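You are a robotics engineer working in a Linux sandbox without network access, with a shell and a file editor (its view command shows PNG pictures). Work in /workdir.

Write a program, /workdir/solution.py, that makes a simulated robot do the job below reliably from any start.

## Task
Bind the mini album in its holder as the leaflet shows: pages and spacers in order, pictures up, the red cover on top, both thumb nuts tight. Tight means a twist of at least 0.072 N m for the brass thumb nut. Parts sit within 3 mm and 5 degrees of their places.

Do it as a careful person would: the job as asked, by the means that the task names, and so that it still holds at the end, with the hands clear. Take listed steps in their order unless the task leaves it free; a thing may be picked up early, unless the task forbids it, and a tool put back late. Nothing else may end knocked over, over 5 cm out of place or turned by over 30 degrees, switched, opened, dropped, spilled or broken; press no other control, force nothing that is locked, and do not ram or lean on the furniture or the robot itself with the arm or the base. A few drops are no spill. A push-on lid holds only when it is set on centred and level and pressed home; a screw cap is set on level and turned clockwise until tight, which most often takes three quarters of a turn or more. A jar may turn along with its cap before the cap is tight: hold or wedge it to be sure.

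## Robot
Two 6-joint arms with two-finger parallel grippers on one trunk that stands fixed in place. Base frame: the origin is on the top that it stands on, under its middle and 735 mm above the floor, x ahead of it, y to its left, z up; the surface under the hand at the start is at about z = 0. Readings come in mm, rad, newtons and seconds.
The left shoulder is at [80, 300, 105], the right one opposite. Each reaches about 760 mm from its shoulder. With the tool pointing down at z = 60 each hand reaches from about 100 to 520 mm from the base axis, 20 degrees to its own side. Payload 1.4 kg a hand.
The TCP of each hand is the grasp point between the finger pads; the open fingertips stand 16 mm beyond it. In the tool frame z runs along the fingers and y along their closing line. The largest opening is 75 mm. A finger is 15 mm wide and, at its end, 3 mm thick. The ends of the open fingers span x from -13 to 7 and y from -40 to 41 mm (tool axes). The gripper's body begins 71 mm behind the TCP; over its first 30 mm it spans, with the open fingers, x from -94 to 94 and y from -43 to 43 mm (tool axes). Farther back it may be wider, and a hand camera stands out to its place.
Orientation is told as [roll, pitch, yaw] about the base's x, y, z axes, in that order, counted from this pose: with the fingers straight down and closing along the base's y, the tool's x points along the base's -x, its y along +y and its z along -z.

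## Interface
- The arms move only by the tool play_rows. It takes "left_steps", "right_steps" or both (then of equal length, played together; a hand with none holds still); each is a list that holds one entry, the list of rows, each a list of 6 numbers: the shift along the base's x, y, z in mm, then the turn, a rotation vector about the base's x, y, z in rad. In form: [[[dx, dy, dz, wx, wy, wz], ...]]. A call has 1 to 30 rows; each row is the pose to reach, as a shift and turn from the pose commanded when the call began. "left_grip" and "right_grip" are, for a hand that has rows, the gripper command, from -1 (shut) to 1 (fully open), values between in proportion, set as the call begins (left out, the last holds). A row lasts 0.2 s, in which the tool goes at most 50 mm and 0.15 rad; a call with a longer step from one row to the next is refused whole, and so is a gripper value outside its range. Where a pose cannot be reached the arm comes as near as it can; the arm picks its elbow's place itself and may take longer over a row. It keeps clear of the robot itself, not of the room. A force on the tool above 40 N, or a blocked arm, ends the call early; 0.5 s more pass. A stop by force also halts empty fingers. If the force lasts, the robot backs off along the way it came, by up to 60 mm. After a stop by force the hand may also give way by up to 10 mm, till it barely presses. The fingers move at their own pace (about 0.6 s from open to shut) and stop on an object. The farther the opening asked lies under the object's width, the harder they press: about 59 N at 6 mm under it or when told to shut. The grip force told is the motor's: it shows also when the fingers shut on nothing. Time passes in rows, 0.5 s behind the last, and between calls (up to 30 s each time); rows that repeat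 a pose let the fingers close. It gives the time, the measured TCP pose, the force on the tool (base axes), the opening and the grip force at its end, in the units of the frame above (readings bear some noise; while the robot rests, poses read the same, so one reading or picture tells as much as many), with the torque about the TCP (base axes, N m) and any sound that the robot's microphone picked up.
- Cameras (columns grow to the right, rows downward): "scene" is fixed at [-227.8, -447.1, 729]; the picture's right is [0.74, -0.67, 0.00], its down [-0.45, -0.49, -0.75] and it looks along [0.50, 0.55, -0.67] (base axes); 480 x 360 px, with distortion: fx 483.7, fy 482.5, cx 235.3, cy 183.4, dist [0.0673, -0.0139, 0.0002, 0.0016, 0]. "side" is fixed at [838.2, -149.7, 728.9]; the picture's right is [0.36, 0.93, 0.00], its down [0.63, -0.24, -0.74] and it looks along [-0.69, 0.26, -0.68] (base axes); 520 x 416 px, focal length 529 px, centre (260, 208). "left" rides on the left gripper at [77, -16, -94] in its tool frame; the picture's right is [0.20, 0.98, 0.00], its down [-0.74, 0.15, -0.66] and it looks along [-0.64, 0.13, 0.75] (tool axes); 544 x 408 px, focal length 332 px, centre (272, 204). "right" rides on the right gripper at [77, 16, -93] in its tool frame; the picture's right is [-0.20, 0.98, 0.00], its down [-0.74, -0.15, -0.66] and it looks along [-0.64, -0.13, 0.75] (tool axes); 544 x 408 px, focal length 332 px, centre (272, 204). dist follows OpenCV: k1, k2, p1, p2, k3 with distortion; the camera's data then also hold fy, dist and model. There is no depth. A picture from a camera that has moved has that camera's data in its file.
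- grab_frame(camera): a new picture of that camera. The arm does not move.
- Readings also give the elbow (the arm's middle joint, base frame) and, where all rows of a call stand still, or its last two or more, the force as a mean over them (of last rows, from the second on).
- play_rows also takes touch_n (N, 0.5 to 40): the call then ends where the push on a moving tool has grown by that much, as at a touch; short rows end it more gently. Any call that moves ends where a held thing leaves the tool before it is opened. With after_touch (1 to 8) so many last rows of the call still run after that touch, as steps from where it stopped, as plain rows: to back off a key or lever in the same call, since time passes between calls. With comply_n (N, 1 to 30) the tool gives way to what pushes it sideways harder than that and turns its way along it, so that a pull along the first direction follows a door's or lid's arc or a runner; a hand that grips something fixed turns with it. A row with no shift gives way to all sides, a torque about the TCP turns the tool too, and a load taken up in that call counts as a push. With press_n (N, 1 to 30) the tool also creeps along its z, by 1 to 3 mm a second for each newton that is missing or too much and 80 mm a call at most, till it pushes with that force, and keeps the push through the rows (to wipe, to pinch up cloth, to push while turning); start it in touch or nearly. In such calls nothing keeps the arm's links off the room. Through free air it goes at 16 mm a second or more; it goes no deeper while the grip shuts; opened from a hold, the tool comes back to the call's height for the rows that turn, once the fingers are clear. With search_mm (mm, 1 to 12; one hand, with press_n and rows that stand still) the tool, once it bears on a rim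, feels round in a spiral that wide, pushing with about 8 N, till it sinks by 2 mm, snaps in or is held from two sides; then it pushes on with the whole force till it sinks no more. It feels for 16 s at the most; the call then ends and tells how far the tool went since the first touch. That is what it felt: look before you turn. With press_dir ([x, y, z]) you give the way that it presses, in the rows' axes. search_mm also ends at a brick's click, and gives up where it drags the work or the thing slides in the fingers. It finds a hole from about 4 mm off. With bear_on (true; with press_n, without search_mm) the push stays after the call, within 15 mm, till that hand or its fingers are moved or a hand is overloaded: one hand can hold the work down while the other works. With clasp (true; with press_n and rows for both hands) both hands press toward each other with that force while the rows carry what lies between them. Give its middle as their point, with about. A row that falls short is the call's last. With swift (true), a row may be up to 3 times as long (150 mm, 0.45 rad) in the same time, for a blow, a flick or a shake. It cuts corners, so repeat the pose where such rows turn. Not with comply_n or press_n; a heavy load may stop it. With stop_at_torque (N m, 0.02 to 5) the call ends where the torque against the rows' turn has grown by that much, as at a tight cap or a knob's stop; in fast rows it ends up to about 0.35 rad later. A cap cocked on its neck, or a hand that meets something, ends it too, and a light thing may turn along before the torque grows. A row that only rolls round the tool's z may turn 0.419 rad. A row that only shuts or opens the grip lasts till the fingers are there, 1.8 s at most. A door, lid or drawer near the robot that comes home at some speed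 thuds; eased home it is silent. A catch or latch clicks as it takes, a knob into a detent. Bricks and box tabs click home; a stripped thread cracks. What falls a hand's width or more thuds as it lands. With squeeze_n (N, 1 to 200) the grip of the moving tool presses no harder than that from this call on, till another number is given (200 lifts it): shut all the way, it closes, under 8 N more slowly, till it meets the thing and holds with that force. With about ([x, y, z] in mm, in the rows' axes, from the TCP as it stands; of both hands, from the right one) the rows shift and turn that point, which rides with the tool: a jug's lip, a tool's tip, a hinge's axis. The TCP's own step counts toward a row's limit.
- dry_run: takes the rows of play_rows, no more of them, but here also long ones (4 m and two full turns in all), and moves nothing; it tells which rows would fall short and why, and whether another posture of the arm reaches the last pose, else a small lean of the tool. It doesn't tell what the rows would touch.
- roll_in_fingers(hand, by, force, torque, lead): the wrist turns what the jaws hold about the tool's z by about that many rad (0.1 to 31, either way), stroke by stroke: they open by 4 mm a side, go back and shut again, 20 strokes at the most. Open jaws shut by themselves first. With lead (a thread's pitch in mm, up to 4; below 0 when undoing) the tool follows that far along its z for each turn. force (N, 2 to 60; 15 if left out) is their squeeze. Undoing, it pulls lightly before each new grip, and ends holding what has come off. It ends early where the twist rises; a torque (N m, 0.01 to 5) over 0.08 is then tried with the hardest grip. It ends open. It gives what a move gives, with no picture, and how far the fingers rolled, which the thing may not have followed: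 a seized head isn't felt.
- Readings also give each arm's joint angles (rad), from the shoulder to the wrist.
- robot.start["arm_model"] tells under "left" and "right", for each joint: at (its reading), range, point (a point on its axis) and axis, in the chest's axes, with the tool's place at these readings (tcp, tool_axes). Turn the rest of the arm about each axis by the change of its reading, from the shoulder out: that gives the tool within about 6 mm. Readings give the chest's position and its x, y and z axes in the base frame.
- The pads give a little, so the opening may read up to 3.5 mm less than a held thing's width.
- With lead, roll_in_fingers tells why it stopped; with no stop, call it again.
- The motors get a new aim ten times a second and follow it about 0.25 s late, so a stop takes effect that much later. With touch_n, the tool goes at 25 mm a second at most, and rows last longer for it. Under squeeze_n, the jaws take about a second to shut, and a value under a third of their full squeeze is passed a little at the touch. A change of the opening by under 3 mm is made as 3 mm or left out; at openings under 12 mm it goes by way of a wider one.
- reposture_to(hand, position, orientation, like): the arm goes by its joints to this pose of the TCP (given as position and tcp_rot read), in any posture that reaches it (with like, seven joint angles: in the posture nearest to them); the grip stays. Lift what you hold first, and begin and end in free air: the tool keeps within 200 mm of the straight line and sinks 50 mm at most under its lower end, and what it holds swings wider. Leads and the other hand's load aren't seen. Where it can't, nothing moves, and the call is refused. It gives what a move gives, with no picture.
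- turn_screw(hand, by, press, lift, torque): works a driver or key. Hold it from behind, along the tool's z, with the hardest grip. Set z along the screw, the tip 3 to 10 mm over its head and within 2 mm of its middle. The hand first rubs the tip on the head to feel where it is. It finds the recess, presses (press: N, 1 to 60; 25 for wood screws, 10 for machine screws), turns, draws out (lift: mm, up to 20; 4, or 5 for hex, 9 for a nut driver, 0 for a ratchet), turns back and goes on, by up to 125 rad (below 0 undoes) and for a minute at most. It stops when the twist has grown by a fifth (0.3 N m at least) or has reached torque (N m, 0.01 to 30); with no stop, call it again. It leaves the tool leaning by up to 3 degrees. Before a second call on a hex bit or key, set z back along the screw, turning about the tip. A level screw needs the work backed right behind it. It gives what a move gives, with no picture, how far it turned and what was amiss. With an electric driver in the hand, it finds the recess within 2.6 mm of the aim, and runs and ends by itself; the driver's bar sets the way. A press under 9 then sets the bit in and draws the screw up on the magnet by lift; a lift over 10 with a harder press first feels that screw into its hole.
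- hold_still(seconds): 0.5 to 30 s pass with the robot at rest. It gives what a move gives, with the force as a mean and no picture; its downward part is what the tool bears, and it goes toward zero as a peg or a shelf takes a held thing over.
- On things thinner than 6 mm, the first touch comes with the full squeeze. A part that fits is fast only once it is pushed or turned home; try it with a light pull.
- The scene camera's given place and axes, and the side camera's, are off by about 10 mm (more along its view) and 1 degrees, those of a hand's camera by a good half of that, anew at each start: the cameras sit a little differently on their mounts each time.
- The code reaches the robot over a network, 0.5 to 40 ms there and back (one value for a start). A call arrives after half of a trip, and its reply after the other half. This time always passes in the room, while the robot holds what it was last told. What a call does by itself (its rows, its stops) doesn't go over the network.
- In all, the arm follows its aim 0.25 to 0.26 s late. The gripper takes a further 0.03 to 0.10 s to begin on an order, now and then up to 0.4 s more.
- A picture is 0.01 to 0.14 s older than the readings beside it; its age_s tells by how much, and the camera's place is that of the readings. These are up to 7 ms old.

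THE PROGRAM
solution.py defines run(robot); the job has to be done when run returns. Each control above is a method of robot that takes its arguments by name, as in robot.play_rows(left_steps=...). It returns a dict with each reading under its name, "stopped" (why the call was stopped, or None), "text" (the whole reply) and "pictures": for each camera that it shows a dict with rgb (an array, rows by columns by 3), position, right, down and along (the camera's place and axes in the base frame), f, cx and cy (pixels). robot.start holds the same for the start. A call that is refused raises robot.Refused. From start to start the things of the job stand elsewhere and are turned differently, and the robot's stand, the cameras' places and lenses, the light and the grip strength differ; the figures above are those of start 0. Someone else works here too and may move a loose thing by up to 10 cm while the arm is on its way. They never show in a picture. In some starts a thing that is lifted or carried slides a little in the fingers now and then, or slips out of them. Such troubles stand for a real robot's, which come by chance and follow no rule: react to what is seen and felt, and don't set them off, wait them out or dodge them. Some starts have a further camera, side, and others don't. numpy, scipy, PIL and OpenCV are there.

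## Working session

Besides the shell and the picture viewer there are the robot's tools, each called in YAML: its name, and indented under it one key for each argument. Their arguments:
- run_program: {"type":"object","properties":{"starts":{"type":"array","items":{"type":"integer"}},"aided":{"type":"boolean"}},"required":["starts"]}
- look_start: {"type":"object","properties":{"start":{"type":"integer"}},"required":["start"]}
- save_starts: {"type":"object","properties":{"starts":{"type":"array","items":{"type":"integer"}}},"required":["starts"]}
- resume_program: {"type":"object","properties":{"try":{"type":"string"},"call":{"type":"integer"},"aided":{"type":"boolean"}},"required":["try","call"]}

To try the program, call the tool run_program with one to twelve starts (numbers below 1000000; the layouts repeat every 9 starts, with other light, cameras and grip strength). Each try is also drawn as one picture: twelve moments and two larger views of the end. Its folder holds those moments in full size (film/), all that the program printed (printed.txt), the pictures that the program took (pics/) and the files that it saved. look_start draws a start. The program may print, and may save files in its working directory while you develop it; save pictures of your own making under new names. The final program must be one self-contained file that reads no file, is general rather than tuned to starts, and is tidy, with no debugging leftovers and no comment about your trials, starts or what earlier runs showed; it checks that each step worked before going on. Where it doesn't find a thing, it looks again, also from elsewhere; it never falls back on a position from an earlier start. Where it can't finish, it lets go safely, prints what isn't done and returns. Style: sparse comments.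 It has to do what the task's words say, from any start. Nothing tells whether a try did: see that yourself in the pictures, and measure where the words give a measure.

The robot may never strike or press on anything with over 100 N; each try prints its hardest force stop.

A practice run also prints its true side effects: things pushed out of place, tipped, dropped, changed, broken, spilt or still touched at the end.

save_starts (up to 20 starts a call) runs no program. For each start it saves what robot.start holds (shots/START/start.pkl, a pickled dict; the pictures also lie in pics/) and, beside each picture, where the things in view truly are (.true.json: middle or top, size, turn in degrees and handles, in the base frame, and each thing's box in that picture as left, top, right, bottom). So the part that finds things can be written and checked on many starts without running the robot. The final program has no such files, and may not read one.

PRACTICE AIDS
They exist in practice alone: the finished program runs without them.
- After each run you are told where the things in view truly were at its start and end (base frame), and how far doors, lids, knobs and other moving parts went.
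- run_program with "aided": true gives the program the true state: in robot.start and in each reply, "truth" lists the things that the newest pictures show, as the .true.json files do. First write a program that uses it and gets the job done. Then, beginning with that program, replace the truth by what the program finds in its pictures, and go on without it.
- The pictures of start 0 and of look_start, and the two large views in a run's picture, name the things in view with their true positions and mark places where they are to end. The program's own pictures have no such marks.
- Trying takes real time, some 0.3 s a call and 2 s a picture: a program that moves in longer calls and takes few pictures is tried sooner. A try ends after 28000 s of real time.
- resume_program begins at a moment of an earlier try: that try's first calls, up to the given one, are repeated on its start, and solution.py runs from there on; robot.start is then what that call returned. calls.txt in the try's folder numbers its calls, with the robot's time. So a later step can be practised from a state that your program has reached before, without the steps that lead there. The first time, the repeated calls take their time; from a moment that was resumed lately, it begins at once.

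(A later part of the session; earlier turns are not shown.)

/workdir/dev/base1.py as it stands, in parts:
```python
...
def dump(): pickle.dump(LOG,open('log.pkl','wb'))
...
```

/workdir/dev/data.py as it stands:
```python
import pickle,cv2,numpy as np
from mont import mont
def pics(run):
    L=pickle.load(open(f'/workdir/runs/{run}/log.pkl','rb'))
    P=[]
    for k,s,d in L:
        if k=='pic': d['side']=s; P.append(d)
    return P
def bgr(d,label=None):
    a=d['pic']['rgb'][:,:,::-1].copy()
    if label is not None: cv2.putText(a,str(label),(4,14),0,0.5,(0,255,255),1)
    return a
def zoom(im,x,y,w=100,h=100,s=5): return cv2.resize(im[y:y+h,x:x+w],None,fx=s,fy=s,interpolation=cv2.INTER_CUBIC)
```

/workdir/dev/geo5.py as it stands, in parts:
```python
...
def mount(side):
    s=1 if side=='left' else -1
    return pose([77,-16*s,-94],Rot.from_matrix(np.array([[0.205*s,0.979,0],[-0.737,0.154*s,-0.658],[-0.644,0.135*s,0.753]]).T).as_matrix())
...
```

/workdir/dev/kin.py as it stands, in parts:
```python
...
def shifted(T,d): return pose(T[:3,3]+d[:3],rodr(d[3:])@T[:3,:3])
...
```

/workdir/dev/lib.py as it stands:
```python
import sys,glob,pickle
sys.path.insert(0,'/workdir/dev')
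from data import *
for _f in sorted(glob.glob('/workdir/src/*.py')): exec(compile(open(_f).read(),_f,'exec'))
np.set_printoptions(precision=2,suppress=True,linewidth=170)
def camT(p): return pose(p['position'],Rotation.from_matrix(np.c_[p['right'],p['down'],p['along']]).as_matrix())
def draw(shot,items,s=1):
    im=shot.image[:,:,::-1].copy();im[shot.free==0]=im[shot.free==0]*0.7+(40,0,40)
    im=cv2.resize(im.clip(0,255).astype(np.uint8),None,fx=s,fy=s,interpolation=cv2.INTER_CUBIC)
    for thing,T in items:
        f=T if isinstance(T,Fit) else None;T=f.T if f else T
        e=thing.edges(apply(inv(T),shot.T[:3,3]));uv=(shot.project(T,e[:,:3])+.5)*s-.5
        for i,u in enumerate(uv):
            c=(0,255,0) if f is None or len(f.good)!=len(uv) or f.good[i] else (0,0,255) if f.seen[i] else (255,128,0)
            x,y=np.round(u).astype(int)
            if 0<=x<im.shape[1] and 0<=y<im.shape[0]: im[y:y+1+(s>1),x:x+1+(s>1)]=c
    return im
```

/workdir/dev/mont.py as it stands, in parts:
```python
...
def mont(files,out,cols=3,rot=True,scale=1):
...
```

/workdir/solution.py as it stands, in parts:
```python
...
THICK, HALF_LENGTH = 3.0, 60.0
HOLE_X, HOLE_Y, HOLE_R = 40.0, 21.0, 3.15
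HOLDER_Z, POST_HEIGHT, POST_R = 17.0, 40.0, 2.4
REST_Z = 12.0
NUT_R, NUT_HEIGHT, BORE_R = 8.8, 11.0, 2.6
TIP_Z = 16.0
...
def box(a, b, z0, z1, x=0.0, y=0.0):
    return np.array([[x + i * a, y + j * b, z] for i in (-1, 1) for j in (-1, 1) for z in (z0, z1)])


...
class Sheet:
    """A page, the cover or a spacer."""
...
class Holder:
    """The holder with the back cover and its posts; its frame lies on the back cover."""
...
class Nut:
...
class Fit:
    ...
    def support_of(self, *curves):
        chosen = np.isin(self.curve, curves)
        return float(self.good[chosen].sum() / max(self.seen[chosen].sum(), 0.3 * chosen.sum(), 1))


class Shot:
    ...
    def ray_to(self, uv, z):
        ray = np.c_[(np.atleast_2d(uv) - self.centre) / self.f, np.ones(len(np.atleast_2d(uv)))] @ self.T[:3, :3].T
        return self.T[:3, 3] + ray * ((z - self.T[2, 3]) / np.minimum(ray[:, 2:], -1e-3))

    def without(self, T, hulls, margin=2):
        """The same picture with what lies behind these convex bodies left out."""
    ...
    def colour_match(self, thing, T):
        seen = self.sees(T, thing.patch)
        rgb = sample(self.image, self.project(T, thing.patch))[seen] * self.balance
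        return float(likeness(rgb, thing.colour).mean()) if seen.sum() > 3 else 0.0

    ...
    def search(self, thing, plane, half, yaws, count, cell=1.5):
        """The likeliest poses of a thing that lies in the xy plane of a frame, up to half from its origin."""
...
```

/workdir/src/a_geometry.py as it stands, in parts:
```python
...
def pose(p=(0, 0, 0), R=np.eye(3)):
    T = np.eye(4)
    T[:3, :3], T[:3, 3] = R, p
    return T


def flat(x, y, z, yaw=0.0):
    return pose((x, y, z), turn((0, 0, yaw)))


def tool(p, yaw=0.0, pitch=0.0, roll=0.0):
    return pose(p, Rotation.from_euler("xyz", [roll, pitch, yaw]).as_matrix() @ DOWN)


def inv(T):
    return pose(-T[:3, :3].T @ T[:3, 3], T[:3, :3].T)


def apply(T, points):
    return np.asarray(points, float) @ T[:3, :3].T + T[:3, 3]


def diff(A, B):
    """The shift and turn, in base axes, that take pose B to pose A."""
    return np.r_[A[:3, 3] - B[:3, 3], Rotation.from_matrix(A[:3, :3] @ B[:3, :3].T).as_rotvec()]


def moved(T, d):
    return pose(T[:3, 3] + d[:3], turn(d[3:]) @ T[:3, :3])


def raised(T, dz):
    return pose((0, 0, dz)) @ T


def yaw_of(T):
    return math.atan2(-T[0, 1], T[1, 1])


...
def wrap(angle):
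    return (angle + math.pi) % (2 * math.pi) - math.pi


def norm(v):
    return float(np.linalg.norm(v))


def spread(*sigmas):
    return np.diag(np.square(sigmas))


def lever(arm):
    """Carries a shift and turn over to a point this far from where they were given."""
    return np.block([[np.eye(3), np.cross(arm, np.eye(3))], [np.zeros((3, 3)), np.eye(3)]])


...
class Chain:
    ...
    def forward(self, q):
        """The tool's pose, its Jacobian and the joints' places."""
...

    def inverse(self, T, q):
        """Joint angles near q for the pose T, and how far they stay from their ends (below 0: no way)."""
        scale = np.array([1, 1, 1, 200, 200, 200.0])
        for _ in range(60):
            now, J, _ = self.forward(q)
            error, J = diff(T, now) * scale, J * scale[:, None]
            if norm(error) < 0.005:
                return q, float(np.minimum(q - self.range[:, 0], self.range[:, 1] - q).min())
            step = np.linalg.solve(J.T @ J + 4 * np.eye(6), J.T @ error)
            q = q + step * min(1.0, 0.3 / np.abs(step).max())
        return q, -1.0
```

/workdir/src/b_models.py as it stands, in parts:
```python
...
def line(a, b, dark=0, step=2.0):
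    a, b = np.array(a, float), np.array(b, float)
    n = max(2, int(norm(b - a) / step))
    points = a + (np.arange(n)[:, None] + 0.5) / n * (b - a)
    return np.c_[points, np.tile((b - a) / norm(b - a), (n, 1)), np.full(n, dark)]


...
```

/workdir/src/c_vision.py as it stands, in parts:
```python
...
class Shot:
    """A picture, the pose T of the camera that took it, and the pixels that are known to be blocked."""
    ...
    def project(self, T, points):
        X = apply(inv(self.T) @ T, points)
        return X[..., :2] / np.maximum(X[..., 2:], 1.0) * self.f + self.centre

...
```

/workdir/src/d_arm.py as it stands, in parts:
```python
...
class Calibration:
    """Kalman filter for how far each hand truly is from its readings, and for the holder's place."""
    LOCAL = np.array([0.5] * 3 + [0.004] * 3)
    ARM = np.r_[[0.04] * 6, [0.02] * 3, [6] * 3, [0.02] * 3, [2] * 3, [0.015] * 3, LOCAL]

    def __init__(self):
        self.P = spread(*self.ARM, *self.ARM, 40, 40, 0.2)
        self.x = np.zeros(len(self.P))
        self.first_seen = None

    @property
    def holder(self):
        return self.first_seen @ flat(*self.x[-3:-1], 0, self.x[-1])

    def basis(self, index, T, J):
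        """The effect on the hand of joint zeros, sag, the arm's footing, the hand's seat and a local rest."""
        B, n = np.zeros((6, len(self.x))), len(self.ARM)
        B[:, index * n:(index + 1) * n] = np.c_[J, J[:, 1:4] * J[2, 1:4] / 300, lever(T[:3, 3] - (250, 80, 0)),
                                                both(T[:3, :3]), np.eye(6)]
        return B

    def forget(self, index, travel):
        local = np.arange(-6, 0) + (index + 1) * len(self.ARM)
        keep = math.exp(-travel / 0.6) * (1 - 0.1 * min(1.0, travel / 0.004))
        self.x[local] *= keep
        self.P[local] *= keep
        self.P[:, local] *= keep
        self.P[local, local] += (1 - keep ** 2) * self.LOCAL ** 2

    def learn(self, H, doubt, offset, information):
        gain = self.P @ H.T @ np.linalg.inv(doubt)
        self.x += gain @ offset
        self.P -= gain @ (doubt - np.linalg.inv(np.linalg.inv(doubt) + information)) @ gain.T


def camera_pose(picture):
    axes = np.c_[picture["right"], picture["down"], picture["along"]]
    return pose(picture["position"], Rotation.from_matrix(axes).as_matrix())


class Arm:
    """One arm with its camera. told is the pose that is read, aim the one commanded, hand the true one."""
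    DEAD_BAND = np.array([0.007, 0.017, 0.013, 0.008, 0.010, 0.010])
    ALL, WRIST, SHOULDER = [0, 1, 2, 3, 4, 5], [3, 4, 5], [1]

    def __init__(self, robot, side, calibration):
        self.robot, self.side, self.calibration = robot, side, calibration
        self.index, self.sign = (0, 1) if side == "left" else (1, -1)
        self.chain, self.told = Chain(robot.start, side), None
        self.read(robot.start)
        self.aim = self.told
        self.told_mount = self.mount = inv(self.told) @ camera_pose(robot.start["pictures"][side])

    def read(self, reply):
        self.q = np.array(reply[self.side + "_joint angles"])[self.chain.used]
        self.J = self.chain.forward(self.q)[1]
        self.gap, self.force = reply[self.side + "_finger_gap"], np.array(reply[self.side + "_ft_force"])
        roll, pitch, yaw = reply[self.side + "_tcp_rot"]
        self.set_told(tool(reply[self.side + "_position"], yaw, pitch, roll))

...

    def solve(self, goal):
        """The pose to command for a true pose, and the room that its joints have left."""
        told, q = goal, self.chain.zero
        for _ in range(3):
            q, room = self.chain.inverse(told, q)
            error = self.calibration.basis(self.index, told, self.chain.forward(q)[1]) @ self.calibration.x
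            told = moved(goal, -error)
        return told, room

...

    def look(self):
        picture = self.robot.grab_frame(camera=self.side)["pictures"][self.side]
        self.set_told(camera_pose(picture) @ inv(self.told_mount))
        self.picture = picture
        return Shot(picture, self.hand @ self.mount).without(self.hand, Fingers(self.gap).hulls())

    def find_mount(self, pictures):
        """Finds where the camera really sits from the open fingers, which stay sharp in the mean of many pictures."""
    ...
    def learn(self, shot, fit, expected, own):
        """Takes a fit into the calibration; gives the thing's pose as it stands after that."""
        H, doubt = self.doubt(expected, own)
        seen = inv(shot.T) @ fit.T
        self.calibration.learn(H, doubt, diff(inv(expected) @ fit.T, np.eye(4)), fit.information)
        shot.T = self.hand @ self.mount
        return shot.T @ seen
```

```bash
cd /workdir && python3 - <<'E'
p='src/d_arm.py';t=open(p).read()
a=t.index('    def solve(self, goal):');b=t.index('    def look(self):')
t=t[:a]+'''    @property
    def lag(self):
        return np.linalg.solve(self.J, diff(self.aim, self.told))

    def solve(self, goal):
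        """The reading at which the hand is at a true pose, its joint angles and the room that they have left."""
        told, q = goal, self.chain.seed(goal)
        for _ in range(3):
            q, room = self.chain.inverse(told, q)
            if room <= -1:
                break
            told = moved(goal, -self.calibration.basis(self.index, told, self.chain.forward(q)[1]) @ self.calibration.x)
        return told, q, room

    def is_free(self, *goals):
        """Whether the arm reaches these poses in turn without meeting the robot."""
        rows = [diff(self.solve(goal)[0], self.aim).tolist() for goal in goals]
        return "fall short" not in self.robot.dry_run(**{self.side + "_steps": [rows]})["text"]

    def play(self, path, grip=None, **options):
        """Runs through the commanded poses; tells whether it got to the end."""
        if grip is not None:
            options[self.side + "_grip"] = float(np.clip(grip / 37.5 - 1, -1, 1))
        for first in range(0, len(path), 30):
            part, before = path[first:first + 30], self.q
            options[self.side + "_steps"] = [[diff(T, self.aim).tolist() for T in part]]
            self.reply = self.robot.play_rows(**options)
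            self.read(self.reply)
            if self.reply["stopped"] or "out of reach" in self.reply["text"]:
                print("   short:", self.side, self.reply["stopped"], [l for l in self.reply["text"].splitlines() if "reach" in l])  # DEV
                self.aim = self.told
                return False
            self.aim = part[-1]
        return True

    def follow(self, joints, **options):
        """Runs through these joint angles, leading each joint by its dead band."""
        q, lag, path = self.chain.inverse(self.told, self.q)[0], self.lag, []
        for target in joints:
            lag = np.clip(lag + 5 * (target - q), *self.band)
            path.append(self.chain.forward(target + lag)[0])
            q, drive = target, target - q
        done = self.play(self.spaced(path), **options)
        if done and norm(self.force) < 6:
            for end, way in enumerate((-1, 1)):
                sliding = (way * drive > 0.002) & (lag == self.band[end])
                seen = way * np.clip(way * self.lag, 0.5 * self.DEAD_BAND, 1.6 * self.DEAD_BAND)
                self.band[end] += 0.25 * sliding * (seen - self.band[end])
        return done

    def spaced(self, aims, step=45.0):
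        path = [self.aim]
        for aim in aims:
            start, d = path[-1], diff(aim, path[-1])
            n = max(1, math.ceil(norm(d[:3]) / step), math.ceil(norm(d[3:]) / 0.14))
            path += [moved(start, d * (i + 1) / n) for i in range(n)]
        return path[1:] + path[-1:]

    def go(self, goal, step=12.0, **options):
        """Moves the hand in a straight line to a true pose."""
        d, q, joints = diff(self.solve(goal)[0], self.told), self.q, []
        n = max(2, math.ceil(max(norm(d[:3]), 200 * norm(d[3:])) / step))
        for i in range(n):
            q = self.chain.inverse(moved(self.told, d * (i + 1) / n), q)[0]
            joints.append(q)
        return self.follow(joints, **options)

    def travel(self, goal, **options):
        """Swings the hand through the air to a true pose, no lower than its way's ends."""
        (told, end, _), joints = self.solve(goal), []
        n = 3 + math.ceil(max(norm(told[:3, 3] - self.told[:3, 3]) / 24, np.abs(end - self.q).max() / 0.09))
        for i in range(1, n + 1):
            part = (i / n + 0.5 - 0.5 * math.cos(math.pi * i / n)) / 2
            q = self.q + part * (end - self.q)
            T = self.chain.forward(q)[0]
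            sag = self.told[2, 3] + part * (told[2, 3] - self.told[2, 3]) - T[2, 3]
            joints.append(self.chain.inverse(raised(T, sag), q)[0] if sag > 0 else q)
        return self.follow(joints, **options)

    def error(self, goal, point):
        return np.r_[apply(goal, point) - apply(self.hand, point), diff(goal, self.hand)[3:]]

    def jacobian(self, point):
        return lever(self.hand[:3, :3] @ point) @ self.J

    def nudge(self, error, point, joints, weights):
        """Works off an error at a point of the hand with these joints alone; friction holds the others."""
        dq, lag = np.zeros(6), self.lag
        dq[joints] = np.linalg.lstsq(self.jacobian(point)[:, joints] * np.c_[weights], error * weights, rcond=None)[0]
        lag = np.where(dq > 0.001, np.maximum(lag, 0.8 * self.band[1]) + dq,
                       np.where(dq < -0.001, np.minimum(lag, 0.8 * self.band[0]) + dq, 0.3 * lag + 0.7 * self.band.mean(0)))
        return self.play(self.spaced([moved(self.told, self.J @ np.clip(lag, -0.07, 0.07))], 4.0))

    def excess(self, goal, point, limits):
        """The errors sideways, in height, in tilt and in yaw, as shares of their limits."""
        error = self.error(goal, point)
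        return np.array([norm(error[:2]), abs(error[2]), norm(error[3:5]), abs(error[5])]) / limits

    def settle(self, goal, point, limits, tries=5):
        for _ in range(tries):
            error, excess = self.error(goal, point), self.excess(goal, point, limits)
            if excess.max() < 1:
                return
            if excess[2] > 1 or norm(error[:2]) > 2.5 or abs(error[2]) > 3.5:
                self.nudge(error, point, self.ALL, [1, 1, 1, 150, 150, 150])
            elif excess[1] > 0.8:
                self.nudge(error, point, self.WRIST + self.SHOULDER, [1, 1, 1, 0, 0, 40])
            else:
                self.nudge(error, point, self.WRIST, [1, 1, 0, 0, 0, 40])

    def grip(self, opening, squeeze=None):
        options = {} if squeeze is None else {"squeeze_n": squeeze}
        return self.play([self.aim] * 5, grip=opening, **options)

'''+t[b:]
t=t.replace("DEAD_BAND = np.array([0.007, 0.017, 0.013, 0.008, 0.010, 0.010])","DEAD_BAND = np.array([0.007, 0.018, 0.014, 0.009, 0.010, 0.010])")
t=t.replace("        self.aim = self.told\n        self.told_mount","        self.aim, self.band = self.told, np.array([-self.DEAD_BAND, self.DEAD_BAND])\n        self.told_mount")
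open(p,'w').write(t)
p='src/a_geometry.py';t=open(p).read()
t=t.replace('''    def inverse(self, T, q):''','''    def seed(self, T):
        """Joint angles from which to seek a pose with the fingers down."""
        q, (x, y) = self.zero.copy(), T[:2, 3] - self.point[0, :2]
        q[0] = math.atan2(y, x) * self.axis[0, 2]
        q[5] = wrap(yaw_of(T) - math.atan2(y, x)) * np.sign(self.axis[5, 2])
        return q

    def inverse(self, T, q):''')
t=t.replace("for _ in range(60):","for _ in range(25):")
open(p,'w').write(t)
E
cat > src/e_job.py <<'E'


# ---------------------------------------------------------------- the job

SPACER, NUT = Sheet("spacer", "brown", 8.0), Nut()
ORDER = [Sheet("blue page", "blue"), SPACER, Sheet("yellow page", "yellow"), SPACER, Sheet("pink page", "pink"), SPACER,
         Sheet("green page", "green"), SPACER, Sheet("title page", "white"), Sheet("red cover", "red")]
TIPS = np.array([0, 0, TIP_Z])
CLEAR_Z = 70.0
SQUEEZE = 15.0
LYING = spread(6, 6, 0.3, 0.004, 0.004, 0.1)
LEANING = spread(6, 6, 6, 0.15, 0.08, 0.1)


class Trouble(Exception):
    """A step did not work."""


class Part:
    """A loose thing, where it was last seen; in a hand, held is its pose in the hand's frame."""

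    def __init__(self, thing, T, merit):
        self.thing, self.T, self.merit, self.held = thing, T, merit, None


def grip_pose(thing, along, pitch, yaw, depth):
    """The hand in a part's frame, its lowest fingertip corner this far under the part's top."""
    return flat(0, 0, 0, yaw) @ tool((-along, 0, 5.7 * abs(math.sin(pitch)) - depth), 0, pitch) @ pose(-TIPS)


def with_tips_at(hand, z):
    return raised(hand, z - apply(hand, TIPS)[2])


class Job:
    def __init__(self, robot):
        self.robot, self.calibration, self.holder = robot, Calibration(), Holder()
        self.arms = [Arm(robot, side, self.calibration) for side in ("left", "right")]
        self.parts, self.todo = [], ORDER + [NUT, NUT]

    # Looking

    def look(self, arm, part=None):
        """A picture without what the held part and the stack hide."""
        shot = arm.look()
        return shot if part is None else shot.without(arm.hand @ part.held, [part.thing.hull], 3)

    def find_holder(self, arm, shot):
        centre = flat(*shot.ray_to(shot.centre - (0, 70), HOLDER_Z)[0])
        found = [shot.fit(self.holder, T, spread(15, 15, 15, 0.07, 0.07, 0.1), (9, 6, 4, 3, 2, 1.5, 1.5))
                 for lift in (0, -14, 14) for _, T in shot.search(self.holder, raised(centre, lift), 130, self.holder.yaws, 3, 2.5)]
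        fit = max(found, key=lambda f: f.support * min(f.visible, 0.6))
        print("   holder", arm.side, round(fit.support, 2), round(fit.visible, 2), fit.T[:3, 3])  # DEV
        if fit.support < 0.8 or fit.visible < 0.5:
            return False
        if self.calibration.first_seen is None:
            self.calibration.first_seen = flat(*fit.T[:2, 3], HOLDER_Z, yaw_of(fit.T))
        arm.learn(shot, fit, self.calibration.holder, None)
        return True

    def sight_holder(self, arm, shot):
        """Corrects the calibration by what shows of the holder."""
        expected = self.calibration.holder
        doubt = arm.doubt(expected, None)[1]
        view = shot.without(expected, [box(61, 30, 0, self.holder.stack)]) if self.holder.stack else shot
        starts = [expected]
        if doubt[0, 0] + doubt[1, 1] > 3:
            starts += [T for _, T in view.search(self.holder, expected, 20, np.radians([-4, -2, 0, 2, 4]), 2)]
        fit = max((view.fit(self.holder, T, doubt, expected=expected) for T in starts), key=lambda f: f.good.sum())
        self.robot.note("holder", arm=arm.side, shot=view, fit=fit, thing=self.holder.stack, off=diff(inv(expected) @ fit.T, np.eye(4)))  # DEV
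        if fit.support < 0.6 or fit.good.sum() < 12:
            return False
        arm.learn(view, fit, expected, None)
        shot.T = view.T
        return True

    def merit(self, shot, thing, fit):
        marks = fit.support_of(1) if thing is NUT else fit.support_of(4, 5)
        return (0.7 * fit.support + 0.3 * marks) * min(1.0, 0.4 + fit.visible) * min(1.0, 0.3 + shot.colour_match(thing, fit.T))

    def spot(self, arm, shot, thing, around, half, yaws, count, cell=1.5):
        """Where a thing may lie round a pose, as merit, fit and the pose that the fit began at; the best first."""
        found = []
        for _, T in shot.search(thing, around, half, yaws, count, cell):
            fit = shot.fit(thing, T, arm.doubt(T, LYING)[1])
            found.append((self.merit(shot, thing, fit), fit, T))
        return sorted(found, key=lambda entry: -entry[0])

    def missing(self):
        return [thing for thing in dict.fromkeys(self.todo)
                if sum(p.thing is thing and p.merit > 0.7 for p in self.parts) < self.todo.count(thing)]

    def gather(self, arm, shot, things):
        """Notes the things of these kinds that a picture shows."""
        x, y, _ = shot.ray_to(shot.centre - (0, 70), 0)[0]
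        for thing in things:
            for z in ((NUT_HEIGHT,) if thing is NUT else (REST_Z,)):
                for merit, fit, start in self.spot(arm, shot, thing, flat(x, y, z), 140, thing.yaws, 5, 1.2 if thing is NUT else 2.0):
                    self.robot.note("spot", arm=arm.side, thing=thing.name, merit=merit, T=fit.T, support=fit.support, visible=fit.visible)  # DEV
                    if merit < 0.5 or norm(fit.T[:2, 3] - self.calibration.holder[:2, 3]) < 50:
                        continue
                    T = arm.learn(shot, fit, start, LYING) if merit > 0.8 and thing.is_page else fit.T
                    near = [p for p in self.parts if p.thing is thing and norm(p.T[:2, 3] - T[:2, 3]) < 20]
                    if all(p.merit < merit for p in near):
                        self.parts = [p for p in self.parts if p not in near] + [Part(thing, T, merit)]

    def park(self, arm):
        arm.travel(tool((300, 330 * arm.sign, 120)))

    def get_bearings(self, arm):
        """Finds the camera's place on the hand, then the holder."""
        pictures = []
        for x, y, pitch in ((330, 300, 0), (260, 290, 0.1), (300, 200, -0.1), (220, 160, 0.1)):
            arm.travel(tool((x, y * arm.sign, 125), 0, pitch), grip=75)
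            arm.look()
            pictures.append(arm.picture)
        support = arm.find_mount(pictures)
        print("   mount", arm.side, round(support, 2), arm.mount[:3, 3])  # DEV
        for x, y in ((220, 70), (270, 40), (200, 0), (270, 140), (200, -80), (300, -60)):
            if self.calibration.first_seen is not None:
                x, y, _ = apply(self.calibration.holder, (-45, 20 * arm.sign, 0))
            arm.travel(tool((x, y, 115), 0, -0.1))
            if self.find_holder(arm, arm.look()):
                break
        else:
            raise Trouble("the holder was not found")
        for x, y, z, yaw in ((-55, 35, 100, 0.25), (-35, 0, 78, 0), (-60, 5, 80, -0.3)):
            arm.travel(self.calibration.holder @ tool((x, y * arm.sign, z), yaw * arm.sign, -0.1))
            self.sight_holder(arm, arm.look())

    def survey(self, arm):
        near = [tool((200, y, 125), 0, 0.25) for y in ((200, 300, 400) if arm.sign > 0 else (-30, -130, -230))]
        far = [tool((310, y, 125), 0, -0.2) for y in ((20, 130, 250) if arm.sign > 0 else (-20, -120))]
        for view in far + near[::-1]:
            if self.missing() and arm.solve(view)[2] > 0.03:
                arm.travel(view)
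                self.gather(arm, arm.look(), self.missing())

    # Picking up

    def seat(self, thing, height):
        """A sheet's pose on the posts, its underside this far over the back cover."""
        return self.calibration.holder @ flat(0, HOLE_Y - thing.hole_y, height + THICK)

    def plan(self, part):
        """The arm and the grip that suit both where a sheet lies and the holder."""
        thing, options = part.thing, []
        alongs = {24: 0, 10: 0.6, -8: 1.0, -24: 1.6} if thing.is_page else {43: 0, 5: 0.3}
        for arm in self.arms:
            for yaw in (0, math.pi):
                for along, cost in alongs.items():
                    for pitch in (-0.35, -0.2, -0.1, 0, 0.15, 0.3, 0.45):
                        options.append((cost + 2 * abs(pitch + 0.05), arm, yaw, grip_pose(thing, along, pitch, yaw, THICK + 2.5)))
        ranked = []
        for cost, arm, yaw, grip in options:
            hand = part.T @ grip
            over = self.seat(thing, POST_HEIGHT + 10) @ (np.eye(4) if thing.is_page else flat(0, 0, 0, yaw)) @ grip
            if norm(hand[:2, 3] - arm.chain.point[0, :2]) > 520:
                continue
            room = 1.0
            for goal in (over, with_tips_at(hand, CLEAR_Z), hand):
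                room = min(room, arm.solve(goal)[2]) if room > 0.04 else room
            if room > 0.04:
                ranked.append((cost + 12 * max(0, 0.18 - room), arm, yaw, grip))
        for _, arm, yaw, grip in sorted(ranked, key=lambda entry: entry[0]):
            hand = part.T @ grip
            inward = pose(np.r_[arm.chain.point[0, :2] - hand[:2, 3], 0] * 8 / norm(arm.chain.point[0, :2] - hand[:2, 3]))
            if arm.is_free(with_tips_at(hand, CLEAR_Z), inward @ with_tips_at(hand, CLEAR_Z), inward @ raised(hand, -4)):
                if yaw and not thing.is_page:
                    part.T, grip = part.T @ flat(0, 0, 0, yaw), flat(0, 0, 0, yaw) @ grip
                return arm, grip
        raise Trouble(f"the {thing.name} is out of reach")

    def relocate(self, arm, part, half):
        """Finds a part again near where it was; tells whether it is there."""
        shot, thing = arm.look(), part.thing
        around = flat(*part.T[:2, 3], NUT_HEIGHT if thing is NUT else REST_Z, yaw_of(part.T))
        merit, fit, start = self.spot(arm, shot, thing, around, half, thing.yaws[:1] if thing is NUT else np.radians(np.arange(-half, half + 1, 2) * 0.7), 3)[0]
        self.robot.note("part", arm=arm.side, shot=shot, fit=fit, thing=thing, merit=merit)  # DEV
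        if merit < 0.5:
            return False
        part.T = arm.learn(shot, fit, start, LYING)
        return True

    def pick(self, arm, part, grip):
        thing = part.thing
        opening = min(75, thing.width + 20)
        arm.travel(with_tips_at(part.T @ grip, CLEAR_Z), grip=opening)
        if not self.relocate(arm, part, 15):
            raise Trouble(f"the {thing.name} is not where it was")
        arm.go(raised(part.T @ grip, 16))
        if not self.relocate(arm, part, 5):
            raise Trouble(f"the {thing.name} is not where it was")
        limits = (1.2, 0.8, 0.02, 0.02)
        arm.settle(raised(part.T @ grip, 16), TIPS, (2.5, 3, 0.03, 0.03))
        arm.go(part.T @ grip, step=4)
        for _ in range(3):
            arm.settle(part.T @ grip, TIPS, limits)
            if not self.relocate(arm, part, 3):
                raise Trouble(f"the {thing.name} is not where it was")
            if arm.excess(part.T @ grip, TIPS, limits).max() < 1.3:
                break
        print("   grasp error", arm.error(part.T @ grip, TIPS) * [1, 1, 1, 1e3, 1e3, 1e3])  # DEV
        arm.grip(0, SQUEEZE)
        print("   gap", arm.gap, arm.reply[arm.side + "_gripper_force"])  # DEV
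        part.held = inv(arm.hand) @ part.T
        arm.go(raised(arm.hand, 12), step=4)
        arm.go(with_tips_at(arm.hand, CLEAR_Z))
        self.sight_held(arm, part, arm.look())

    def sight_held(self, arm, part, shot):
        """Finds how a part sits in the fingers; tells how far it has shifted."""
        thing, expected = part.thing, arm.hand @ part.held
        doubt = spread(1.5, 1, 1.5, 0.03, 0.05, 0.02)
        fit = shot.fit(thing, expected, doubt, (4, 3, 2, 1.5, 1.5))
        self.robot.note("held", arm=arm.side, shot=shot, fit=fit, thing=thing, off=diff(inv(expected) @ fit.T, np.eye(4)))  # DEV
        if fit.support < 0.5 or abs(arm.gap - thing.width) > 5:
            raise Trouble(f"the {thing.name} is not in the fingers")
        part.held = inv(arm.hand) @ fit.T

    # Threading

    def sight_both(self, arm, part):
        shot = arm.look()
        self.sight_held(arm, part, shot)
        return self.sight_holder(arm, shot.without(arm.hand @ part.held, [part.thing.hull], 3))

    def hand_for(self, part, height, shift=(0, 0, 0)):
        return pose(shift) @ self.seat(part.thing, height) @ inv(part.held)

    def thread(self, arm, part):
        thing = part.thing
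        arm.travel(self.hand_for(part, POST_HEIGHT + 12, (-12, 45 * arm.sign, 0)))
        self.sight_both(arm, part)
        arm.go(self.hand_for(part, POST_HEIGHT + 10))
        self.sight_both(arm, part)
        gap, limits = 3.0, (0.35, 1.0, 0.03, 0.006)
        arm.go(self.hand_for(part, POST_HEIGHT + gap), step=3)
        for i in range(12):
            self.sight_both(arm, part)
            point = apply(part.held, (0, thing.hole_y, -THICK))
            dip = arm.jacobian(point)[:3, 1] / arm.jacobian(point)[2, 1]
            height = apply(inv(self.calibration.holder) @ arm.hand, point)[2] - POST_HEIGHT
            goal = self.hand_for(part, POST_HEIGHT + gap, dip * (1, 1, 0) * (height + 1))
            print("   align", arm.error(goal, point) * [1, 1, 1, 1e3, 1e3, 1e3])  # DEV
            if arm.excess(goal, point, limits).max() < 1.3:
                break
            arm.settle(goal, point, limits, 3)
        for _ in range(4):
            height = apply(inv(self.calibration.holder) @ arm.hand, point)[2] - POST_HEIGHT
            if height < -4:
                break
            arm.nudge(np.array([0, 0, max(-6 - height, -5), 0, 0, 0]), point, arm.SHOULDER, [0, 0, 1, 0, 0, 0])
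            self.sight_both(arm, part)  # DEV
            print("   dip", apply(inv(self.calibration.holder) @ arm.hand @ part.held, thing.holes - (0, 0, THICK)).ravel(), arm.force)  # DEV
        self.sight_both(arm, part)
        arm.go(self.hand_for(part, self.holder.stack + 4), step=3)
        self.sight_both(arm, part)
        print("   low", apply(inv(self.calibration.holder) @ arm.hand @ part.held, thing.holes - (0, 0, THICK)).ravel(), arm.force)  # DEV
        arm.grip(thing.width + 8)
        arm.go(with_tips_at(arm.hand, CLEAR_Z), step=8)
        self.holder.stack += THICK
        shot = arm.look()
        self.sight_holder(arm, shot)
        expected = self.seat(thing, self.holder.stack - THICK)
        fit = shot.fit(thing, expected, spread(1, 1, 3, 0.05, 0.03, 0.01))
        self.robot.note("seated", arm=arm.side, shot=shot, fit=fit, thing=thing)  # DEV
        print("   seated", round(fit.support, 2), diff(inv(expected) @ fit.T, np.eye(4)) * [1, 1, 1, 1e3, 1e3, 1e3])  # DEV

    def bind(self):
        for arm in self.arms:
            self.get_bearings(arm)
            self.survey(arm)
            self.park(arm)
        for p in self.parts: print("  ", p.thing.name, p.T[:3, 3], round(math.degrees(yaw_of(p.T))), round(p.merit, 2))  # DEV
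        busy = None
        while self.todo[0] is not NUT:
            thing = self.todo[0]
            part = max((p for p in self.parts if p.thing is thing), key=lambda p: p.merit)
            arm, grip = self.plan(part)
            print(thing.name, arm.side, apply(grip, TIPS), round(math.asin(grip[0, 2]), 2))  # DEV
            if busy not in (None, arm):
                self.park(busy)
            busy = arm
            self.pick(arm, part, grip)
            self.thread(arm, part)
            self.parts.remove(part)
            self.todo.pop(0)
        self.park(busy)


def run(robot):
    np.set_printoptions(precision=1, suppress=True, linewidth=170)  # DEV
    Job(robot).bind()
E
cat > dev/rec.py <<'E'


import pickle, traceback, time
def _pack(v):
    if isinstance(v,Shot): return dict(T=v.T.copy(),free=np.packbits(v.free))
    if isinstance(v,Fit): return dict(v.__dict__)
    if isinstance(v,(Sheet,Nut)): return v.name
    return v
class Recorder:
    def __init__(s,robot):
        s.robot=robot; s.start=robot.start; s.Refused=robot.Refused; s.log=[('start',{},robot.start)]; s.n=0; s.old=[]
        if REPLAY:
            old=pickle.load(open('/workdir/runs/%s/log.pkl'%REPLAY[0],'rb')); s.start=old[0][2]; s.log=[old[0]]
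            s.old=[e for e in old[1:] if e[0]!='note'][:REPLAY[1]]
    def __getattr__(s,name):
        def call(**kw):
            s.n+=1
            if s.old:
                e=s.old.pop(0); assert e[0]==name,(s.n,e[0],name); s.log.append(e); return e[2]
            try: r=getattr(s.robot,name)(**kw)
            except s.Refused as e:
                s.log.append((name,kw,('refused',str(e)))); raise
            s.log.append((name,kw,r)); return r
        return call
    def note(s,tag,**kw): s.log.append(('note',tag,dict({k:_pack(v) for k,v in kw.items()},n=s.n)))
_run=run
def run(robot):
    global REC,print
    REC=Recorder(robot); lines=[]; import builtins
    def print(*a): lines.append('%4d '%REC.n+' '.join(map(str,a)))
    t=time.process_time()
    try: _run(REC)
    except Exception: print(traceback.format_exc())
    finally:
        pickle.dump(REC.log,open('log.pkl','wb')); open('out.txt','w').write('\n'.join(lines)+'\n')
        builtins.print('\n'.join(l for l in lines if not l.startswith('     ',4) and not l.startswith('    ',4))[-QUIET:],'\ncpu',round(time.process_time()-t))
E
cat > dev/build.py <<'E'
import sys,glob
# build.py final | dev | path/to/experiment.py  [replay_run calls]
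mode=sys.argv[1]
t=''.join(open(f).read() for f in sorted(glob.glob('/workdir/src/*.py')))
if mode=='final': t=''.join(l for l in t.splitlines(True) if not l.rstrip().endswith('# DEV'))
else:
    if mode!='dev': t+='\n\n'+open(mode).read()
    t+='\nQUIET=700\nREPLAY=%r\n'%((sys.argv[2],int(sys.argv[3])) if len(sys.argv)>2 else None,)
    t+=open('/workdir/dev/rec.py').read()
open('/workdir/solution.py','w').write(t)
compile(t,'solution.py','exec');print(len(t.splitlines()),'lines')
E
python3 dev/build.py dev
```

```text
964 lines
```

run_program:
  starts: [0]
  aided: true

```text
start 0: the program ran to its end; ended at 251 s after 218 calls; force stops 0; side effects: album page yellow is still touched; picture: runs/010_start0/film.png
truly, at the start (base frame, mm): blue album page middle [227.0, -127.0, 12.0], turned -79.0 degrees; chipboard spacer middle [344.0, 234.0, 11.0], turned -1.0 degrees; yellow album page middle [203.0, 377.0, 12.0], turned -85.0 degrees; chipboard spacer middle [346.0, -73.0, 11.0], turned 4.0 degrees; pink album page middle [210.0, -41.0, 12.0], turned -79.0 degrees; chipboard spacer middle [390.0, 233.0, 11.0], turned -1.0 degrees; green album page middle [218.0, 202.0, 12.0], turned -85.0 degrees; chipboard spacer middle [392.0, -70.0, 11.0], turned 4.0 degrees; white title page middle [210.0, 289.0, 11.0], turned -85.0 degrees; album front cover middle [244.0, -214.0, 11.0], turned -79.0 degrees; brass thumb nut middle [369.0, 99.0, 6.0], turned -97.0 degrees; brass thumb nut middle [396.0, 29.0, 6.0], turned -103.0 degrees; spacer rest middle [367.0, 233.0, 5.0], turned -1.0 degrees; album leaflet middle [538.0, 226.0, 133.0], turned -92.0 degrees; letter t type block middle [549.0, -223.0, 12.0], turned 3.0 degrees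; wood furniture strip middle [492.0, -155.0, 6.0], turned 90.0 degrees
truly, at the end (base frame, mm): blue album page middle [241.0, 85.0, 20.0], turned -90.0 degrees; chipboard spacer middle [344.0, 234.0, 11.0], turned -1.0 degrees; yellow album page middle [241.0, 84.0, 37.0], turned -90.0 degrees; chipboard spacer middle [346.0, -73.0, 11.0], turned 4.0 degrees; pink album page middle [210.0, -41.0, 12.0], turned -79.0 degrees; chipboard spacer middle [390.0, 233.0, 11.0], turned -1.0 degrees; green album page middle [218.0, 202.0, 12.0], turned -85.0 degrees; chipboard spacer middle [241.0, 105.0, 22.0], turned -90.0 degrees; white title page middle [210.0, 289.0, 11.0], turned -85.0 degrees; album front cover middle [244.0, -214.0, 11.0], turned -79.0 degrees; brass thumb nut middle [369.0, 99.0, 6.0], turned -97.0 degrees; brass thumb nut middle [396.0, 29.0, 6.0], turned -103.0 degrees; album back cover middle [242.0, 85.0, 36.0], turned -90.0 degrees; spacer rest middle [367.0, 233.0, 5.0], turned -1.0 degrees; spacer rest middle [369.0, -72.0, 5.0], turned 4.0 degrees; page rest middle [210.0, 289.0, 5.0], turned -85.0 degrees
 0.   -3.8] -0.3
 218 Traceback (most recent call last):
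  File "solution.py", line 960, in run
    try: _run(REC)
         ~~~~^^^^^
  File "solution.py", line 925, in run
    Job(robot).bind()
    ~~~~~~~~~~~~~~~^^
  File "solution.py", line 917, in bind
    self.thread(arm, part)
    ~~~~~~~~~~~^^^^^^^^^^^
  File "solution.py", line 889, in thread
    self.sight_both(arm, part)
    ~~~~~~~~~~~~~~~^^^^^^^^^^^
  File "solution.py", line 856, in sight_both
    self.sight_held(arm, part, shot)
    ~~~~~~~~~~~~~~~^^^^^^^^^^^^^^^^^
  File "solution.py", line 849, in sight_held
    raise Trouble(f"the {thing.name} is not in the fingers")
<run_path>.Trouble: the yellow page is not in the fingers
 
cpu 34
```

```bash
cd /workdir; cat $(ls -d runs/* | tail -1)/out.txt | head -120
```

```text
   8    mount left 0.93 [ 79.3 -21.3 -87.4]
  10    holder left 0.98 0.82 [239.   74.1  19.6]
  37    mount right 0.92 [ 81.4  23.6 -94.8]
  39    holder right 1.0 0.76 [231.4 101.9  23.2]
  54    spacer [395.8 -68.4  10.6] 95 0.99
  54    spacer [350.  -72.3  10.3] 95 0.99
  54    red cover [498.6 138.6  11.9] -163 0.51
  54    thumb nut [398.1  30.3  10.6] 0 0.86
  54    thumb nut [370.   99.9  10.8] 0 0.86
  54    spacer [343.3 235.4  12.3] 89 0.9
  54    spacer [389.4 235.   12.6] 89 0.9
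  54    red cover [505.4  78.2  12.6] -1 0.58
  54    yellow page [195.6 381.2  12. ] 5 1.0
  54    yellow page [191.3 422.4  14.8] -175 0.56
  54    title page [204.1 292.9  12. ] 6 0.88
  54    green page [213.  203.5  12. ] 6 0.86
  54    blue page [ 221.  -127.4   12. ] 9 1.0
  54    red cover [ 235.2 -214.6   12. ] 9 0.81
  54    pink page [202.4 -40.4  11.9] 10 1.0
  54    pink page [194.7   0.6  11.8] -171 0.58
  55 blue page right [-24.    0.   -4.9] 0.1
  67    grasp error [ 0.   0.9 -0.   7.3 -0.5  1.6]
  68    gap 57.4 15.6
  77    align [ 0.9  0.  -1.4 -2.   3.1  0.4]
  81    align [-0.2 -1.   1.1 -2.5 -5.7  3.1]
  85    align [-0.  -0.7  1.8 -1.5 -4.3  2.2]
  89    align [-0.6  0.4  1.5  4.   0.4  0.5]
  91    align [-0.4  0.5  0.5  2.3  2.2  0.1]
  95    align [-0.3 -0.4  0.9 -1.9 -3.  -0.6]
  99    align [-0.3 -0.7  0.5 -2.9 -1.9 -0.9]
 103    align [-0.2 -0.4 -0.6 -1.8 -2.3 -0.1]
 105    dip [-40.   21.6  40.1  40.   21.8  39.7] [-0.8 -3.  -1. ]
 107    dip [-40.2  21.3  37.1  39.8  21.7  36.6] [-1.5 -2.2  0.4]
 109    dip [-40.4  20.5  31.1  39.6  20.7  30. ] [-1.1 -5.2 -0.5]
 112    low [-40.4  20.1   3.1  39.6  19.9   3.3] [2.5 5.1 1.9]
 115    seated 0.95 [ 1.   0.6 -1.8 -0.7  8.7 -3.1]
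 116 spacer right [-43.    0.   -4.9] 0.1
 132    grasp error [-0.4  0.8  0.6 -1.7  3.8 -2.6]
 133    gap 15.7 9.4
 142    align [-0.7  0.9  2.5  0.7  3.1  2.7]
 146    align [-0.   0.3  0.3 -8.8  7.4  0. ]
 148    dip [-39.6  20.9  41.5  40.4  21.1  42.2] [-0.1 -0.4  0.5]
 150    dip [-40.1  20.1  33.7  39.9  20.5  34.1] [-0.8 -4.3 -0.5]
 153    low [-39.   20.4  26.7  40.9  20.1  27.7] [ 0.5  1.  11.9]
 156    seated 0.58 [-0.2  0.6 -1.2  3.7 -3.2 -1.1]
 170 yellow page left [-10.    0.   -3.8] -0.3
 181    grasp error [ 0.4  0.1  0.4 -7.  -2.1 -1. ]
 182    gap 57.4 15.9
 191    align [-0.8  1.5  0.2  4.4  6.  -1.1]
 195    align [ 1.2 -0.3 -0.9 -1.4 -2.9 -1.7]
 199    align [-0.2  0.5 -0.4  4.4  2.1 -0.8]
 203    align [ 0.7  0.4 -0.2 -0.3 -1.1 -0.9]
 207    align [ 0.2  0.2 -0.3  4.1 -1.   2. ]
 209    dip [-40.3  20.8  39.3  39.7  20.6  38.1] [-2.   2.1  0.3]
 211    dip [-40.5  20.7  38.5  39.5  20.4  38. ] [-2.5  2.6  3. ]
 213    dip [-40.8  20.9  37.3  39.2  20.4  37.5] [-2.1  1.4  5.7]
 215    dip [-40.8  21.   37.3  39.2  20.5  37.6] [-1.1  1.2  5.6]
 218 Traceback (most recent call last):
  File "solution.py", line 960, in run
    try: _run(REC)
         ~~~~^^^^^
  File "solution.py", line 925, in run
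    Job(robot).bind()
    ~~~~~~~~~~~~~~~^^
  File "solution.py", line 917, in bind
    self.thread(arm, part)
    ~~~~~~~~~~~^^^^^^^^^^^
  File "solution.py", line 889, in thread
    self.sight_both(arm, part)
    ~~~~~~~~~~~~~~~^^^^^^^^^^^
  File "solution.py", line 856, in sight_both
    self.sight_held(arm, part, shot)
    ~~~~~~~~~~~~~~~^^^^^^^^^^^^^^^^^
  File "solution.py", line 849, in sight_held
    raise Trouble(f"the {thing.name} is not in the fingers")
<run_path>.Trouble: the yellow page is not in the fingers
```

```bash
cd /workdir && cat >> dev/lib.py <<'E'
THINGS={t.name:t for t in ORDER+[NUT]}
def load(run):
    if len(run)<4: run=sorted(glob.glob(f'/workdir/runs/{run}*'))[0].split('/')[-1]
    L=pickle.load(open(f'/workdir/runs/{run}/log.pkl','rb'));notes=[];pic=None
    for e in L:
        if e[0]=='grab_frame': pic=e[2]['pictures'][e[1]['camera']];truth=e[2].get('truth')
        if e[0]=='note':
            d=dict(e[2],tag=e[1],pic=pic,truth=truth)
            if 'shot' in d:
                s=Shot(pic,d['shot']['T']);s.free=np.unpackbits(d['shot']['free']).reshape(s.free.shape);d['shot']=s
            if 'fit' in d: f=object.__new__(Fit);f.__dict__.update(d['fit']);d['fit']=f
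            if e[1]=='holder': h=Holder();h.stack=d['thing'];d['thing']=h
            elif d.get('thing') in THINGS: d['thing']=THINGS[d['thing']]
            notes.append(d)
    return L,notes
def show(notes,ns,s=1,crop=None):
    out=[]
    for n in ns:
        N=[d for d in notes if d['n']==n and 'fit' in d]
        if not N: continue
        sh=N[0]['shot'];items=[]
        for d in N:
            f=d['fit'];f2=object.__new__(Fit);f2.__dict__.update(f.__dict__,T=sh.T@inv(d['shot'].T)@f.T);items.append((d['thing'],f2))
        im=draw(sh,items,s)
        if crop: im=im[crop[1]*s:crop[3]*s,crop[0]*s:crop[2]*s].copy()
        cv2.putText(im,'%d %s'%(n,' '.join('%s %.2f'%(d['tag'],d['fit'].support) for d in N)),(4,14),0,0.5,(0,255,255),1);out.append(im)
    return out
E
sed -i 's/im\[shot.free==0\]=im\[shot.free==0\]\*0.7+(40,0,40)/im[shot.free==0]=im[shot.free==0]*0.9+(12,0,12)/' dev/lib.py
cat > dev/s.py <<'E'
from lib import *
# s.py run scale cols n n n ...
L,N=load(sys.argv[1]);s=int(sys.argv[2])
mont(show(N,[int(a) for a in sys.argv[4:]],s),'tmp/a.png',int(sys.argv[3]),False)
E
python3 dev/s.py 010 1 3 73 103 112 146 153 156 207 215 218
```

```text
(no output)
```

View /workdir/tmp/a.png

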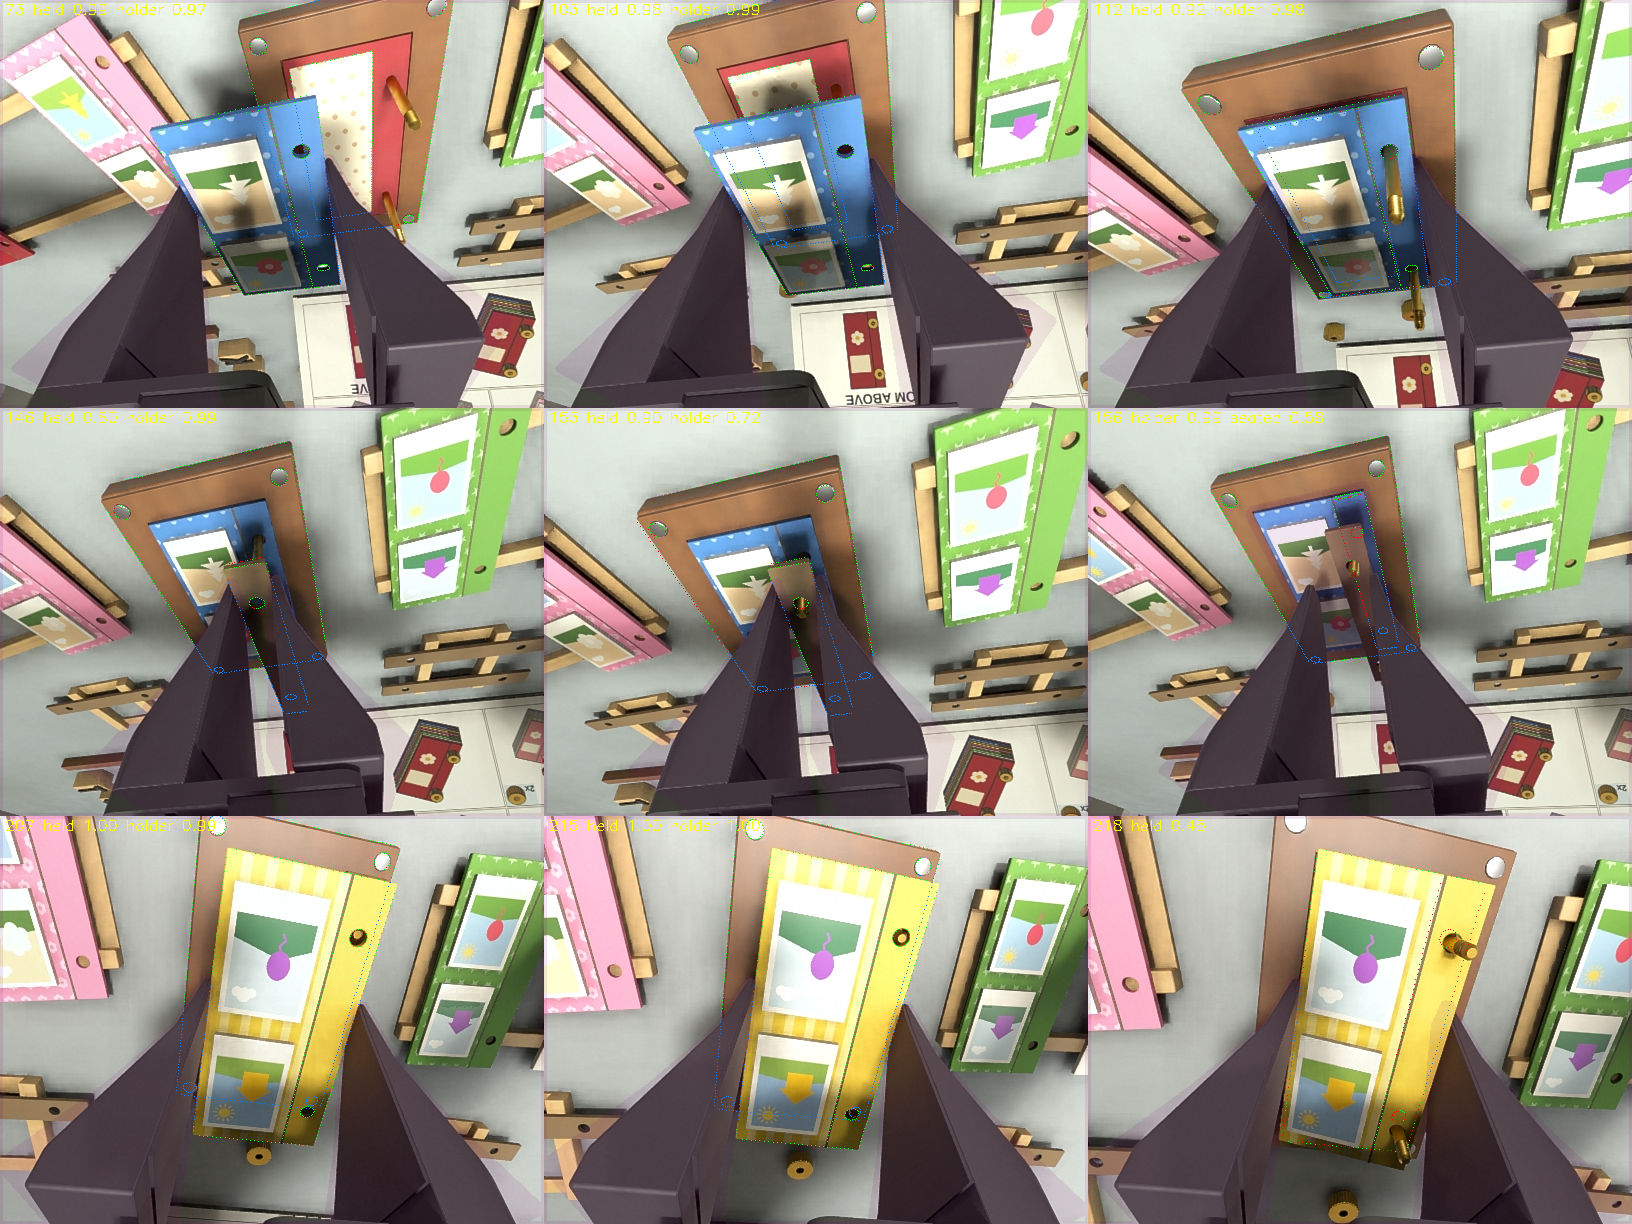

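```bash
cd /workdir && cat > dev/v8.py <<'E'
from lib import *
L,N=load('010')
out=[]
# side-on rectified view of posts using holder fit
for n in (12,14,16,41,43,45,73,112,115):
    d=[d for d in N if d['n']==n and d['tag']=='holder']
    if not d: continue
    d=d[0];T=d['fit'].T;sh=d['shot']
    for px in(-40,):
        eye=apply(inv(T),sh.T[:3,3]);v=eye[:2]-(px,21);v/=norm(v);u=np.array([-v[1],v[0],0])
        s=14;a=np.arange(-6,6,1/s);z=np.arange(46,-2,-1/s)
        g=np.array([px,21,0])+a[None,:,None]*u+z[:,None,None]*np.array([0,0,1.])
        uv=sh.project(T,g).astype(np.float32)
        im=cv2.remap(sh.image,uv[...,0],uv[...,1],cv2.INTER_CUBIC)[:,:,::-1].clip(0,255).astype(np.uint8).copy()
        for zz in range(0,45,5): cv2.line(im,(0,(46-zz)*s),(10,(46-zz)*s),(255,0,0));cv2.putText(im,str(zz),(12,(46-zz)*s+4),0,.4,(255,0,0))
        for r in(-2.5,2.5): cv2.line(im,(int((6+r)*s),0),(int((6+r)*s),20),(255,0,0))
        cv2.putText(im,'%d %.0f'%(n,math.degrees(math.atan2(eye[2]-35,norm(eye[:2]-(px,21))))),(60,40),0,.5,(255,0,0));out.append(im)
mont(out,'tmp/a.png',9,False)
E
python3 dev/v8.py
```

```text
(no output)
```

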